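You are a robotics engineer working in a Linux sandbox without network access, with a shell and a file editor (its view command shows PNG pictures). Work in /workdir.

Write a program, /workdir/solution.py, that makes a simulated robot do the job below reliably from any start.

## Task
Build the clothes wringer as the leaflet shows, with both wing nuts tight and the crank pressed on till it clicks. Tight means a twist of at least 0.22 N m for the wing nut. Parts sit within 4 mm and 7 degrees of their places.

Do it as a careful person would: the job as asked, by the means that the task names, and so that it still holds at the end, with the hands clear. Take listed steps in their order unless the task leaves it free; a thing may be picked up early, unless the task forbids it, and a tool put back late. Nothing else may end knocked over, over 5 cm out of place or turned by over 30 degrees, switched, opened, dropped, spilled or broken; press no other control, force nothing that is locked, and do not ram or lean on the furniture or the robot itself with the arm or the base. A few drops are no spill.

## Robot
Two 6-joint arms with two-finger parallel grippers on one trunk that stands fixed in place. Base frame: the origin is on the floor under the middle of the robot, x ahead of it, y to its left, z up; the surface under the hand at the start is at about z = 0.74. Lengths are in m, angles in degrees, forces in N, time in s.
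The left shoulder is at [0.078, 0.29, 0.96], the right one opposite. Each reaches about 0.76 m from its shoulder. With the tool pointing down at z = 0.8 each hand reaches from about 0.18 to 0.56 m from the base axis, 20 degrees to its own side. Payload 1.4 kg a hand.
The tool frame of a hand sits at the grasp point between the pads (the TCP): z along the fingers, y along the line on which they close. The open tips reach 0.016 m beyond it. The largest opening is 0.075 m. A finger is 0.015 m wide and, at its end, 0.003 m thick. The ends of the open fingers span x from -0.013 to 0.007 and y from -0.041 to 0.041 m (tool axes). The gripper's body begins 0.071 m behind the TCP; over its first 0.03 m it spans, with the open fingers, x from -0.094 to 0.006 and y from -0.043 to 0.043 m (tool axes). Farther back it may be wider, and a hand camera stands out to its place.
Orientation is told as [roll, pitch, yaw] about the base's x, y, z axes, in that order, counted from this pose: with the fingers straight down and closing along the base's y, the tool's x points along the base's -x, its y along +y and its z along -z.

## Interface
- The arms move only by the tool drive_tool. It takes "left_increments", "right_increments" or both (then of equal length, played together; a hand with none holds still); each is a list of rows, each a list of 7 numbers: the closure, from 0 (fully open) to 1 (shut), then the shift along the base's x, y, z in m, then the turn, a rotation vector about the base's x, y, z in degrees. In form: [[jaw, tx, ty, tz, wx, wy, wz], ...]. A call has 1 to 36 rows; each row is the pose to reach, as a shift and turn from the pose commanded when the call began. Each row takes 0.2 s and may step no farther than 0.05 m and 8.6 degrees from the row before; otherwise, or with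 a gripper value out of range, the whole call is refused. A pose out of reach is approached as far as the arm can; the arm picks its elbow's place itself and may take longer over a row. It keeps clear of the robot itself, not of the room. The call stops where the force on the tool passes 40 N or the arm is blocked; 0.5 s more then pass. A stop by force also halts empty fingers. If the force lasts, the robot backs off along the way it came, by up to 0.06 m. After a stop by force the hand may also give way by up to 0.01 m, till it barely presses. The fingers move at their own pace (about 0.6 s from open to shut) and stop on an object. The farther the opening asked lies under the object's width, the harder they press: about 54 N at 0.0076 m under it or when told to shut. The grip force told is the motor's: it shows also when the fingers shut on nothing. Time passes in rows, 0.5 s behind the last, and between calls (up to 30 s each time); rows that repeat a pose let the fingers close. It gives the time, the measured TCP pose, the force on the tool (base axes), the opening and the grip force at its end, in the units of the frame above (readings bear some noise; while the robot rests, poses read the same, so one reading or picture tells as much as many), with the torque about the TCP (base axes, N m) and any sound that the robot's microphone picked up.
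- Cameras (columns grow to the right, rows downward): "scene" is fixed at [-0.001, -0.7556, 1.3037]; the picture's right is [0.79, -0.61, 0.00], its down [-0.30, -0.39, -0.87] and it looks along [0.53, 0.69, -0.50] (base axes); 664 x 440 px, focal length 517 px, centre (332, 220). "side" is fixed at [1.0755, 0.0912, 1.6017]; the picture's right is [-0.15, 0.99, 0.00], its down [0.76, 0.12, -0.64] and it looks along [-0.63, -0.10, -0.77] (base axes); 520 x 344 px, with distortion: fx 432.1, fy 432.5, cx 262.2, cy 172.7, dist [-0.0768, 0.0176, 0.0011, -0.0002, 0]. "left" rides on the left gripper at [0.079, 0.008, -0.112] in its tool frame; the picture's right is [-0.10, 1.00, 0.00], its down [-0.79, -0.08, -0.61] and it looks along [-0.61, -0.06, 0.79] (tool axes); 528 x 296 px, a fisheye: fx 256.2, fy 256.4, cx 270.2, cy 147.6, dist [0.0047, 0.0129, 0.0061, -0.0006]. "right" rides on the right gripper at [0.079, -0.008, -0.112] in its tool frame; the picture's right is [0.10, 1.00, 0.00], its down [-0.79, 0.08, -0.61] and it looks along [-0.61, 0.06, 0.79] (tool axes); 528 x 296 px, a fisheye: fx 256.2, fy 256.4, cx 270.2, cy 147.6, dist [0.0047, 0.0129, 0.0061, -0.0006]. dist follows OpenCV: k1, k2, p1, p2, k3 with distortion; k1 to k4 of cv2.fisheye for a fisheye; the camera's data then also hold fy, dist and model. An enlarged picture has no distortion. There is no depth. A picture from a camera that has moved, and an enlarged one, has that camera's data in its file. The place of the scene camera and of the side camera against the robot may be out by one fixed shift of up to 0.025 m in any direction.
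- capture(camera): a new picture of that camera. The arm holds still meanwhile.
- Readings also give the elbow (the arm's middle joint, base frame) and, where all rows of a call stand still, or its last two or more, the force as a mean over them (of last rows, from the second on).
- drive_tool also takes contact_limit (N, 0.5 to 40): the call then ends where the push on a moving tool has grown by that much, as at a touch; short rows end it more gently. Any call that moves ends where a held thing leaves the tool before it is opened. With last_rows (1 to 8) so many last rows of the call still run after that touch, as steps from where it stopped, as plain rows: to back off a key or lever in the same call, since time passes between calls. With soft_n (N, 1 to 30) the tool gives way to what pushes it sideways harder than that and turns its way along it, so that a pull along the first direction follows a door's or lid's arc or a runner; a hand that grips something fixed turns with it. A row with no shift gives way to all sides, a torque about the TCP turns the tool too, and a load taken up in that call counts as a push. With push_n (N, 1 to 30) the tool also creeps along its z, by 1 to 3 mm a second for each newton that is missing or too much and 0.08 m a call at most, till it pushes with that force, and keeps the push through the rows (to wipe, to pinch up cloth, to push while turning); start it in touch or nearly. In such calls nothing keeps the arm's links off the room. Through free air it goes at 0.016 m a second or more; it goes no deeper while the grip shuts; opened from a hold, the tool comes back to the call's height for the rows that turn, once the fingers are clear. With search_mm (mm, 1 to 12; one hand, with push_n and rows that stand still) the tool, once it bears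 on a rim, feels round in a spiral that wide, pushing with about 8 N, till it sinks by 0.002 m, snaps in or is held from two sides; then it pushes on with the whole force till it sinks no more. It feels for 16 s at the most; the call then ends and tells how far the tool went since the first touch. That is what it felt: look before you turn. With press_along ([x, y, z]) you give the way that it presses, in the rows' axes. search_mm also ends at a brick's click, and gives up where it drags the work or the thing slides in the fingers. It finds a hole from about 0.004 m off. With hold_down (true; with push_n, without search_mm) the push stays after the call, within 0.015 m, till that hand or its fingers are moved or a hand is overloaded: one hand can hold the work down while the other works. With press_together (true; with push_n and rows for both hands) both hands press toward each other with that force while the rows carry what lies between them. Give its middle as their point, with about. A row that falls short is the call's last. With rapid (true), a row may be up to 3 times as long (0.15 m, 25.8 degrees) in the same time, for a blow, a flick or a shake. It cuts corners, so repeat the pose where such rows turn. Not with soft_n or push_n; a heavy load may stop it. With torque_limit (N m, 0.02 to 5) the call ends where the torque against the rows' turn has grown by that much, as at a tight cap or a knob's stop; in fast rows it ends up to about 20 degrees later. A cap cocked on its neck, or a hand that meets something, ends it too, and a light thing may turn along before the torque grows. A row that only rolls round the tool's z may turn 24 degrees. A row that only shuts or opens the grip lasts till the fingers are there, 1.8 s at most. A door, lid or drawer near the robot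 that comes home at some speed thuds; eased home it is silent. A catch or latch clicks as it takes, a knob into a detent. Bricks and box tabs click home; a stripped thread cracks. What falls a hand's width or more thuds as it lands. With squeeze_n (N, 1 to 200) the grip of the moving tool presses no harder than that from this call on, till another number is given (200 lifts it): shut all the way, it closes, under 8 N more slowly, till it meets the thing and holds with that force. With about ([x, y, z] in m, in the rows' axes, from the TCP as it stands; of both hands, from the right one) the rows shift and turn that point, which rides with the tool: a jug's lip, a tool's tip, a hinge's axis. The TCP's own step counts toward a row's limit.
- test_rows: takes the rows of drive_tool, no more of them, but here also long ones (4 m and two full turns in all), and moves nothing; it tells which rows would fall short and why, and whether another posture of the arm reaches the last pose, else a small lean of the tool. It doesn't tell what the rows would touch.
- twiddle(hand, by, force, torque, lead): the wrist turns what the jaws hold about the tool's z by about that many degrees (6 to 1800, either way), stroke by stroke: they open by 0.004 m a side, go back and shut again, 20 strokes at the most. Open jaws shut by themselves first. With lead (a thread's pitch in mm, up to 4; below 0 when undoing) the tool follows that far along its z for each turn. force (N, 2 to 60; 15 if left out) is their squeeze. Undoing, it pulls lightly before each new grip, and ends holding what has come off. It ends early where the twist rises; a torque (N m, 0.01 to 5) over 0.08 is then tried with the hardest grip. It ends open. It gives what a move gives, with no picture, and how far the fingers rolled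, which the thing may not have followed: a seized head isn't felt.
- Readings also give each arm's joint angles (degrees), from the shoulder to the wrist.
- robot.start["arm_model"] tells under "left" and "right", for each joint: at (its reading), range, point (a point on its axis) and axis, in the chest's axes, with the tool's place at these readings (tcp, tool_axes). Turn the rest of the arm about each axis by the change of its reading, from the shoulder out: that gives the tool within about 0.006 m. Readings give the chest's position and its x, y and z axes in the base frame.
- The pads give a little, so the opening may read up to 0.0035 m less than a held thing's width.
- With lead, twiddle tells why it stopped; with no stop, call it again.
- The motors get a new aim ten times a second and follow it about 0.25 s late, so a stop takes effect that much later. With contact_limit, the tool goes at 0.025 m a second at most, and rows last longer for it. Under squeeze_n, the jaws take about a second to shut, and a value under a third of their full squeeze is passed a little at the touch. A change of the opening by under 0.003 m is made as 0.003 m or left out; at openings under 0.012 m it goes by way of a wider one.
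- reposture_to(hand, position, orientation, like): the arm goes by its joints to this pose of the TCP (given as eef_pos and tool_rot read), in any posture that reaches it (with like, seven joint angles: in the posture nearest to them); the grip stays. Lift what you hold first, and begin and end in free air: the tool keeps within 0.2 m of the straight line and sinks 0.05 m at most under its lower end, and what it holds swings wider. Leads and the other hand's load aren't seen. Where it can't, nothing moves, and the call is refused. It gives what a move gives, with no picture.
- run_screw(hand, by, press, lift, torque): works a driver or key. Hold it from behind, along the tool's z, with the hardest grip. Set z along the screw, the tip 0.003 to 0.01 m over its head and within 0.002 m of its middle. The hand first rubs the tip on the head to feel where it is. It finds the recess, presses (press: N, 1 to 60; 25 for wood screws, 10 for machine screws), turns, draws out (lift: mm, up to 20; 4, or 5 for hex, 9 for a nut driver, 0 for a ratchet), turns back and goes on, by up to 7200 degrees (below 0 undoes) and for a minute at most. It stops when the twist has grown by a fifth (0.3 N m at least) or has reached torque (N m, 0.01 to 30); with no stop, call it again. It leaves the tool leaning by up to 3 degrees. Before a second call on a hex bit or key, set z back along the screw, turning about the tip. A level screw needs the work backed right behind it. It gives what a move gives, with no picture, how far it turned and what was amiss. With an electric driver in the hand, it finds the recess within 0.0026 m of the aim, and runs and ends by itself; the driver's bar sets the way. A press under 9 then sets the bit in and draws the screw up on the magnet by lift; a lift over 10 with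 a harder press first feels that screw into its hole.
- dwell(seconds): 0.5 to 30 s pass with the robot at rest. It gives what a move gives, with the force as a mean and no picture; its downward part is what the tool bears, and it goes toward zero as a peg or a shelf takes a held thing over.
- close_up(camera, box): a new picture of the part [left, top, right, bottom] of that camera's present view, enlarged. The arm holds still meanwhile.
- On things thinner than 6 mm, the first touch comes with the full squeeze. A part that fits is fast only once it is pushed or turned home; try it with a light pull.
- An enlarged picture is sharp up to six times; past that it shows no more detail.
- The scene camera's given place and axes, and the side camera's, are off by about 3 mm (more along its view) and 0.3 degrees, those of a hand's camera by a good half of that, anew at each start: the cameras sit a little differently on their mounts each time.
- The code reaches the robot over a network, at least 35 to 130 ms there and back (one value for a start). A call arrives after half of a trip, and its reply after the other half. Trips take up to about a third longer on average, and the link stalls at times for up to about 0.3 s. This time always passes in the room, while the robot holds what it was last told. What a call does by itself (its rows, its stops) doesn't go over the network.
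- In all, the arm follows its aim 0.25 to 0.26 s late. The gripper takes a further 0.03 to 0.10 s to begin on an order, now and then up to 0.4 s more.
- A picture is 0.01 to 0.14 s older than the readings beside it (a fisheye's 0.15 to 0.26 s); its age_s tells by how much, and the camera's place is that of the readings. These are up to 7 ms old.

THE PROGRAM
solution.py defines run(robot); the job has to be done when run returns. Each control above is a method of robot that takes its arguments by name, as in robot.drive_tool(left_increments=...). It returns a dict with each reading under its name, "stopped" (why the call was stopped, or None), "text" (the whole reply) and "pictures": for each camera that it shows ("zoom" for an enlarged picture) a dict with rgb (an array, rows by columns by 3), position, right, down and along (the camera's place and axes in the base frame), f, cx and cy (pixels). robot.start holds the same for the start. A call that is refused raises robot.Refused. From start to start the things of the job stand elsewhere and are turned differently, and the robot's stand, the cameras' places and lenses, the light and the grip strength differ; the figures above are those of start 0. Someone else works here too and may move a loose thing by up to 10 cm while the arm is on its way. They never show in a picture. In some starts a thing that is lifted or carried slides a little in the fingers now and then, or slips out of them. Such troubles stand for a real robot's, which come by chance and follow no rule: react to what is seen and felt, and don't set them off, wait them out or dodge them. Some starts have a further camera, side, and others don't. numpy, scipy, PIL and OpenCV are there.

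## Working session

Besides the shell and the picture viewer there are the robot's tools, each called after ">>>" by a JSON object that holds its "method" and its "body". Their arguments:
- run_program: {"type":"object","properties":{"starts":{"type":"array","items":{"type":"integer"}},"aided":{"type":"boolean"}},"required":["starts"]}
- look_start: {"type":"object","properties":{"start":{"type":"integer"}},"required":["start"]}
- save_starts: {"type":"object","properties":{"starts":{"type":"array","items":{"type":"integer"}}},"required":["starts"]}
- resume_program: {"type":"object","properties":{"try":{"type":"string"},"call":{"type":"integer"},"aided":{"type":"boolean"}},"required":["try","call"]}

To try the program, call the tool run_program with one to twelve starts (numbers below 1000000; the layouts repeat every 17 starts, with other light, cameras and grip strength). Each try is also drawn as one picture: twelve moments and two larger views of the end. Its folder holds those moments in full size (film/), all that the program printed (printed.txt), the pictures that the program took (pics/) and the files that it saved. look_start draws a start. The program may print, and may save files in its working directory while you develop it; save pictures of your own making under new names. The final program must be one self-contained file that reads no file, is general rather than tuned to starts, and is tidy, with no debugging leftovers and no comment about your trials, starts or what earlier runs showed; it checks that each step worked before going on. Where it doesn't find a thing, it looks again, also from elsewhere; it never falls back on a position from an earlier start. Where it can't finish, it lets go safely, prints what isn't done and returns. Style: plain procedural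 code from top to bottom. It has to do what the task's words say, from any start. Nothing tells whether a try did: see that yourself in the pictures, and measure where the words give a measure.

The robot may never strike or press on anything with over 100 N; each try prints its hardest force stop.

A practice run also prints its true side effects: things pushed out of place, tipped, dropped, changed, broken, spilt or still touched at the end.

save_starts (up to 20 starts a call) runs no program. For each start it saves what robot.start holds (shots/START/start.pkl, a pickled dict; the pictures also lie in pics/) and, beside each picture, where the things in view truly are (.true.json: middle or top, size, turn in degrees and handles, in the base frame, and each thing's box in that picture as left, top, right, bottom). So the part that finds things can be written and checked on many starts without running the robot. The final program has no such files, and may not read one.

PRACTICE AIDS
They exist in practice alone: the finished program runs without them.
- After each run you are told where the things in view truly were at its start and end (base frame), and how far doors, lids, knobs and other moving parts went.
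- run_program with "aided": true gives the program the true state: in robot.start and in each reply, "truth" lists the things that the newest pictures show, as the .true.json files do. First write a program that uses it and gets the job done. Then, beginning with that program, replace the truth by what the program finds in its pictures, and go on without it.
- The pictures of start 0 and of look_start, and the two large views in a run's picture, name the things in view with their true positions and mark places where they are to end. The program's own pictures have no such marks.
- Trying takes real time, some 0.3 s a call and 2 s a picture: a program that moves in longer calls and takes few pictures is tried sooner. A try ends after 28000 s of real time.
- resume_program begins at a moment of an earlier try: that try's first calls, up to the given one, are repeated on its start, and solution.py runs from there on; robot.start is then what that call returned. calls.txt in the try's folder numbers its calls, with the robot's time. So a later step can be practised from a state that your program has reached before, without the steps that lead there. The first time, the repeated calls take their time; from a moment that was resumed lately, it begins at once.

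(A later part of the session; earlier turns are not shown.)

View /workdir/v/crank.png

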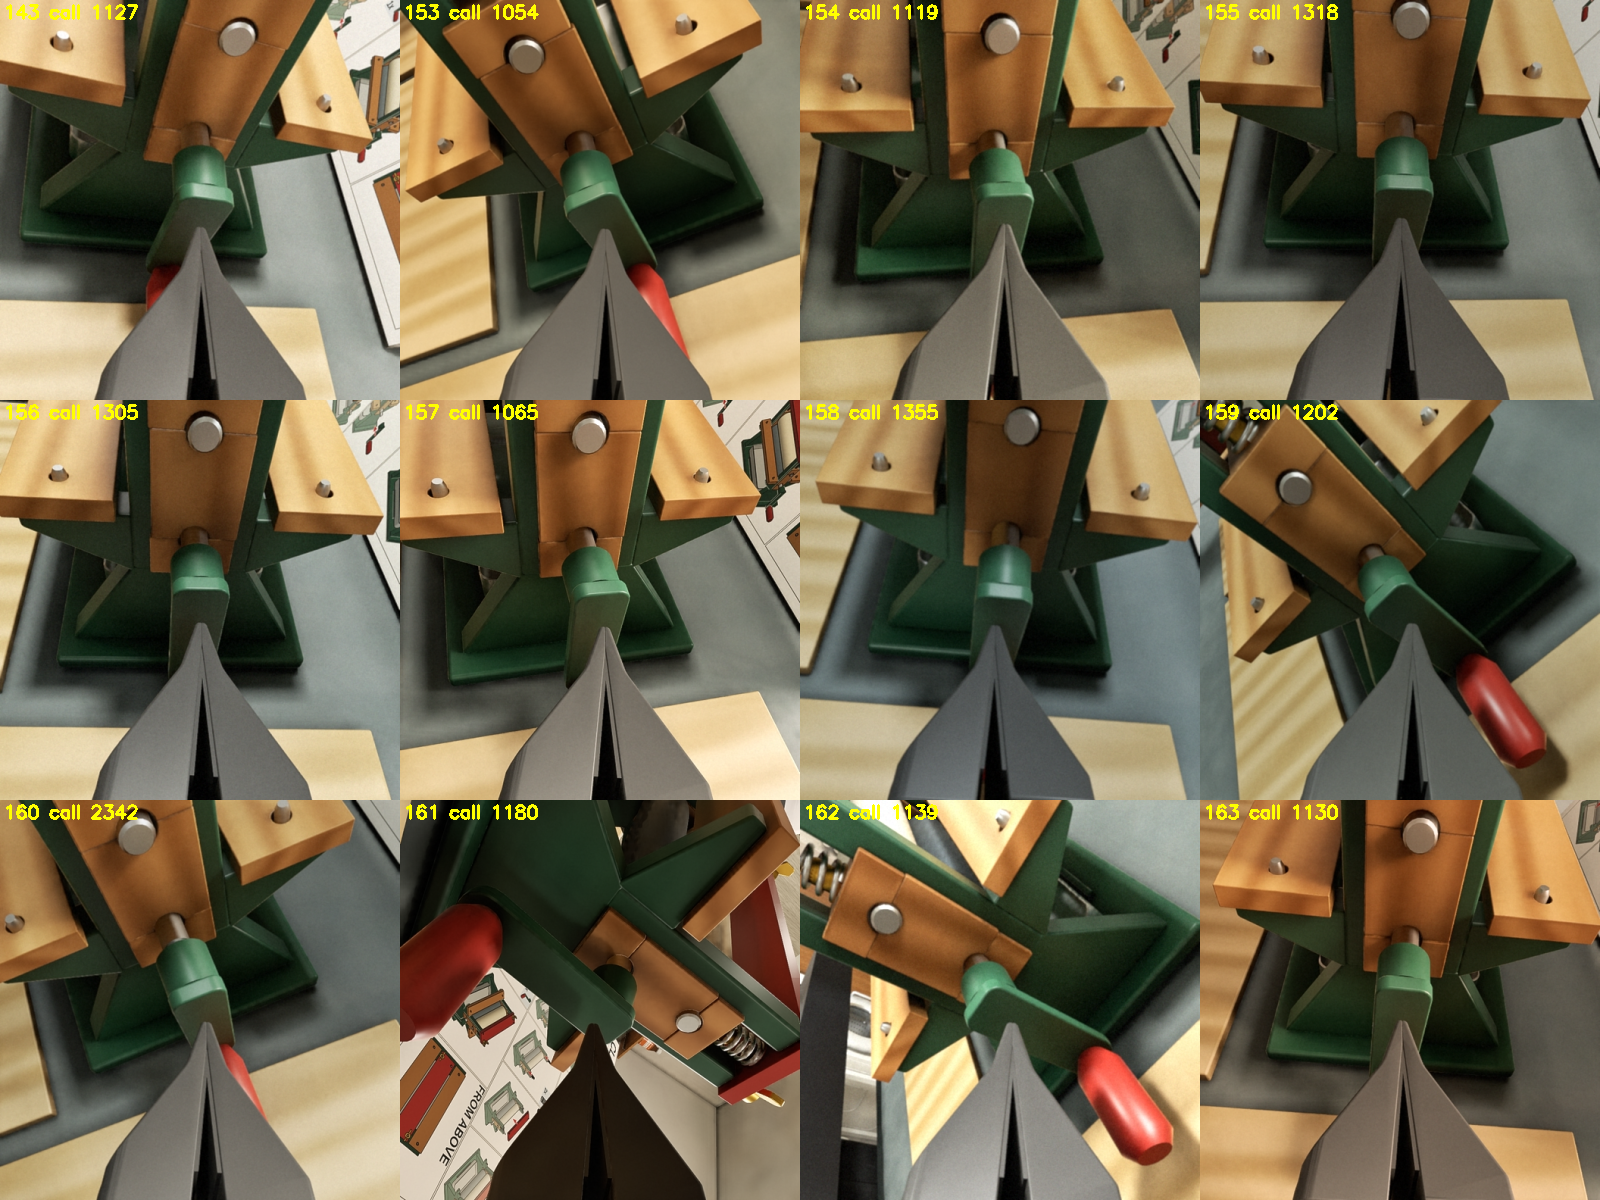

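View /workdir/v/nuts.png

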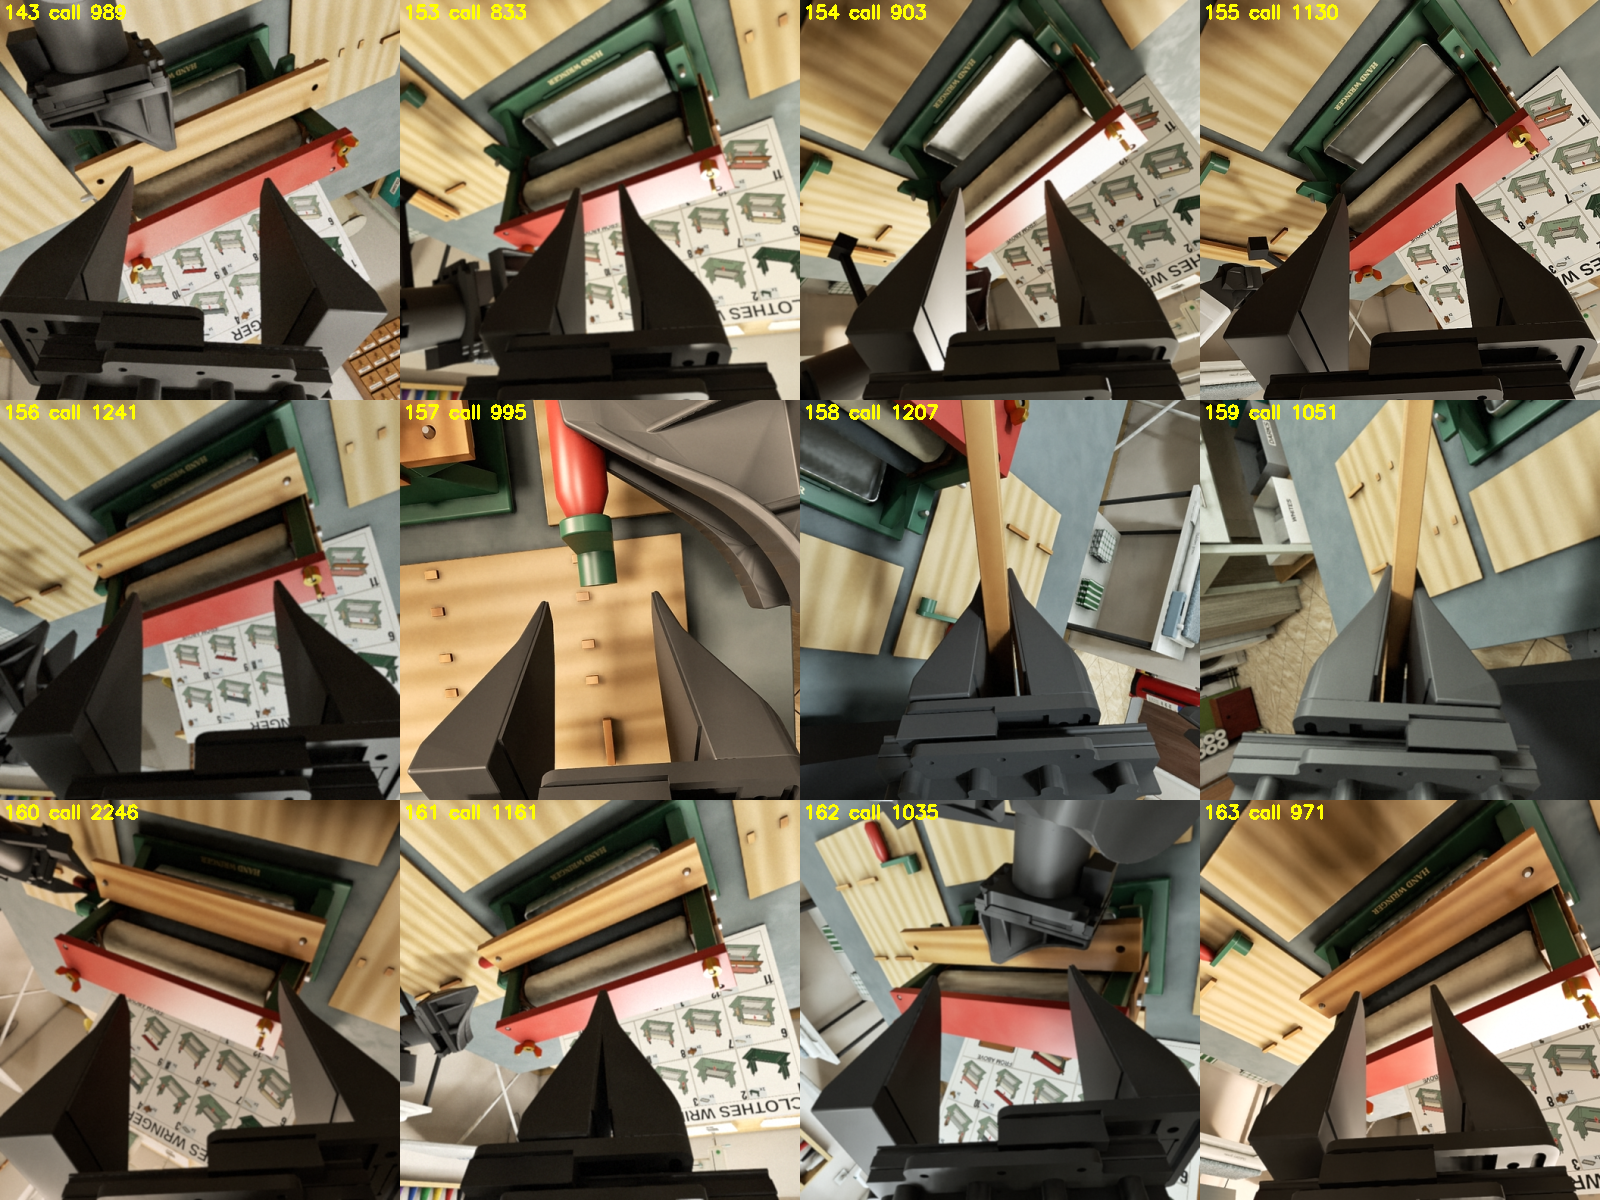

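```bash
cd /workdir; python3 - <<'E'
import cv2,numpy as np,glob
starts=[143]+list(range(153,164))
A=[]
for s in starts:
    im=cv2.imread(sorted(glob.glob(f'/workdir/runs/063_start{s}/film/*'))[-1])
    b,g,r=[im[...,k].astype(int) for k in range(3)]
    m=((r>120)&(r>2.0*g)&(r>2.0*b)).astype(np.uint8)
    m[:,:120]=0;m[:,-120:]=0;m[:60]=0
    green=cv2.dilate(((g>r*1.35)&(g>b*1.1)&(g>25)).astype(np.uint8),np.ones((61,61),np.uint8))
    n,lab,st,c=cv2.connectedComponentsWithStats(m*green)
    k=1+st[1:,4].argmax();x,y=map(int,c[k]);y+=30
    x=int(np.clip(x,95,im.shape[1]-95));y=int(np.clip(y,95,im.shape[0]-95))
    t=cv2.resize(im[y-95:y+95,x-95:x+95],(420,420),interpolation=cv2.INTER_CUBIC);cv2.putText(t,str(s),(3,18),0,.6,(0,255,255),2);A.append(t)
cv2.imwrite('v/ends.png',np.vstack([np.hstack(A[i:i+4]) for i in range(0,12,4)]))
E
cmp solution.py runs/063_start163/solution.py && echo same as run; grep -n -E "open\(|pickle|truth|DEV|start[0-9]" solution.py | head
```

```text
same as run
```

View /workdir/v/ends.png

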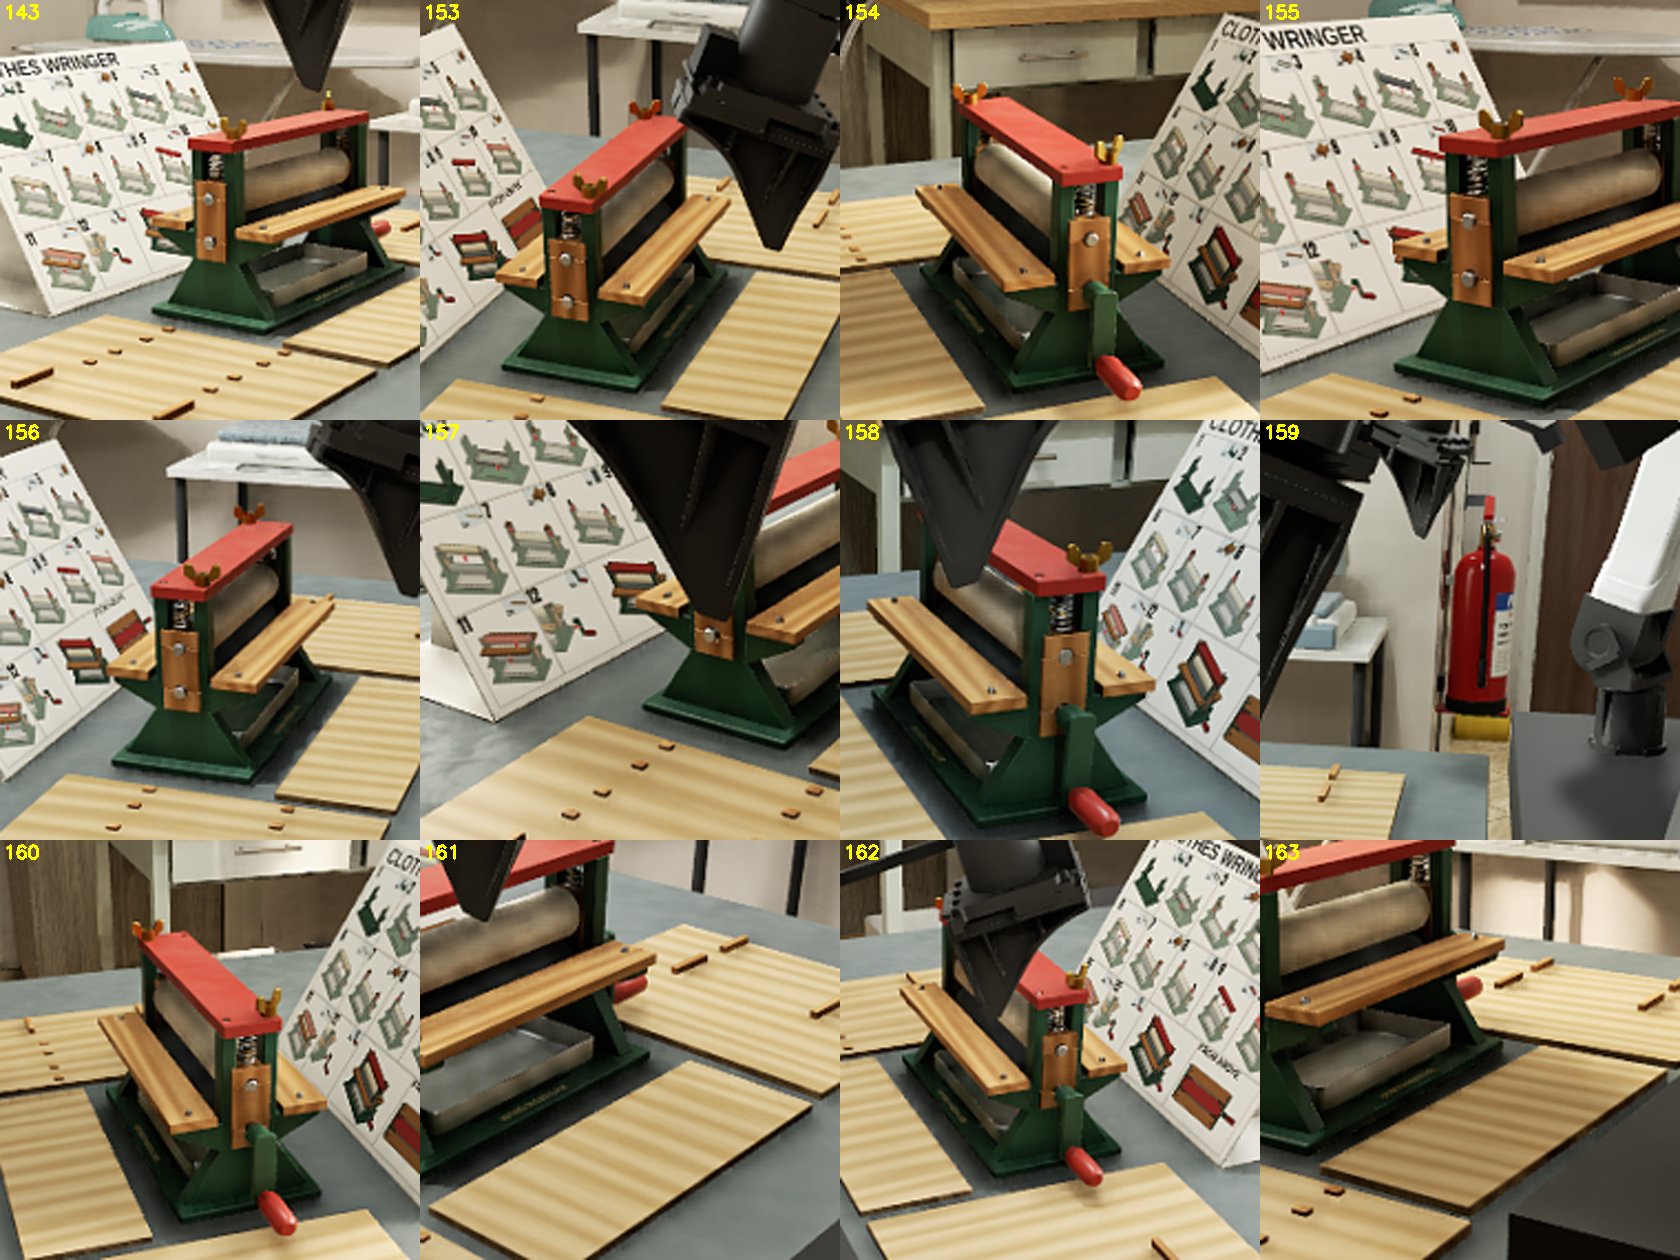

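```bash
cd /workdir; python3 - <<'E'
import cv2,numpy as np,glob
A=[]
for s in (157,158,159,163):
    fs=sorted(glob.glob(f'/workdir/runs/063_start{s}/film/*'))
    for f in fs[-2:]:
        im=cv2.imread(f)[30:330,110:560]
        t=cv2.resize(im,None,fx=1.5,fy=1.5,interpolation=cv2.INTER_CUBIC);cv2.putText(t,f'{s} {f.split("_")[-1][:-4]}',(3,18),0,.6,(0,255,255),2);A.append(t)
cv2.imwrite('v/ends2.png',np.vstack([np.hstack(A[i:i+2]) for i in range(0,8,2)]))
E
```

```text
(no output)
```

View /workdir/v/ends2.png

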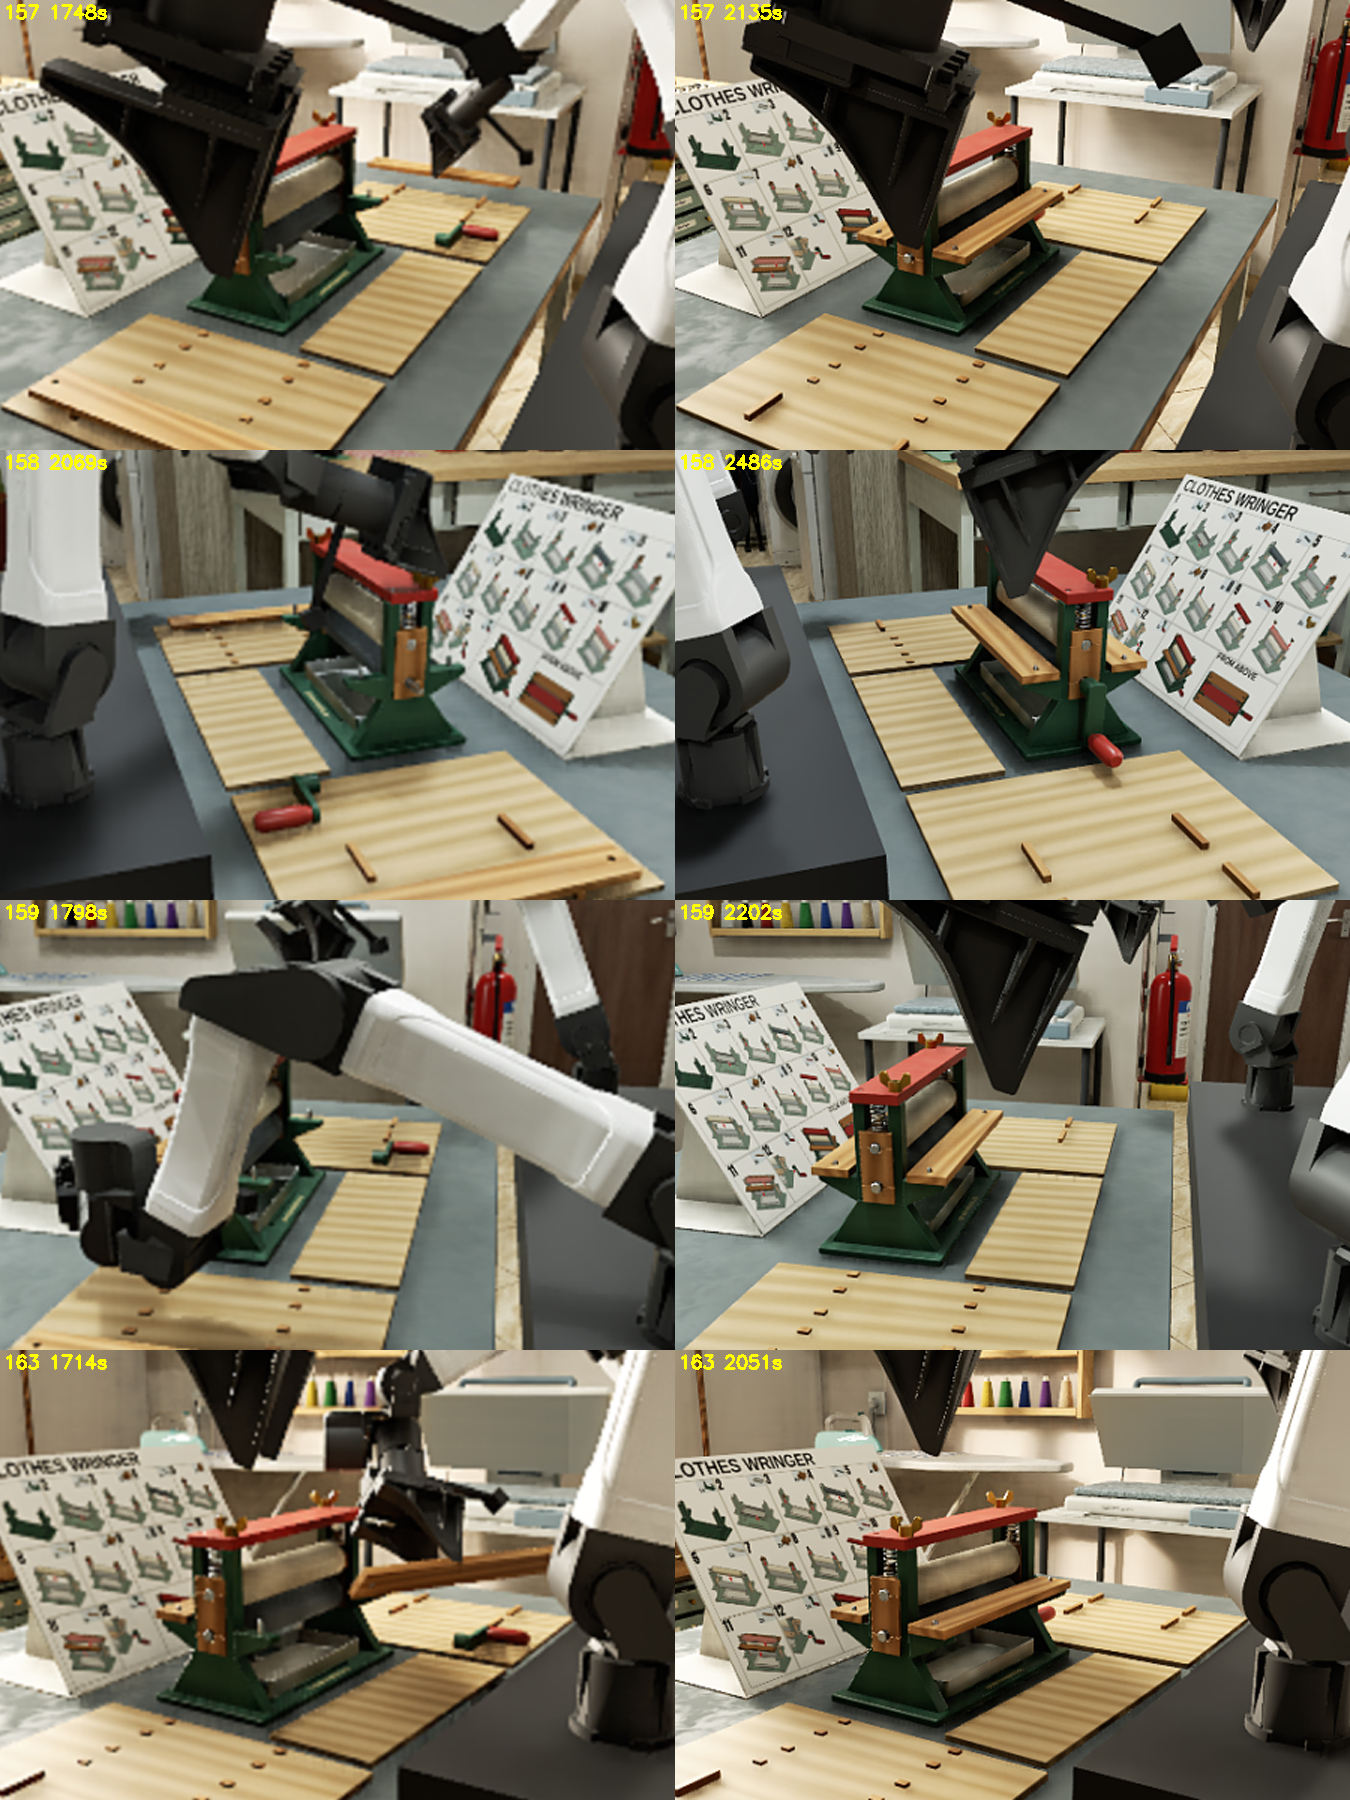

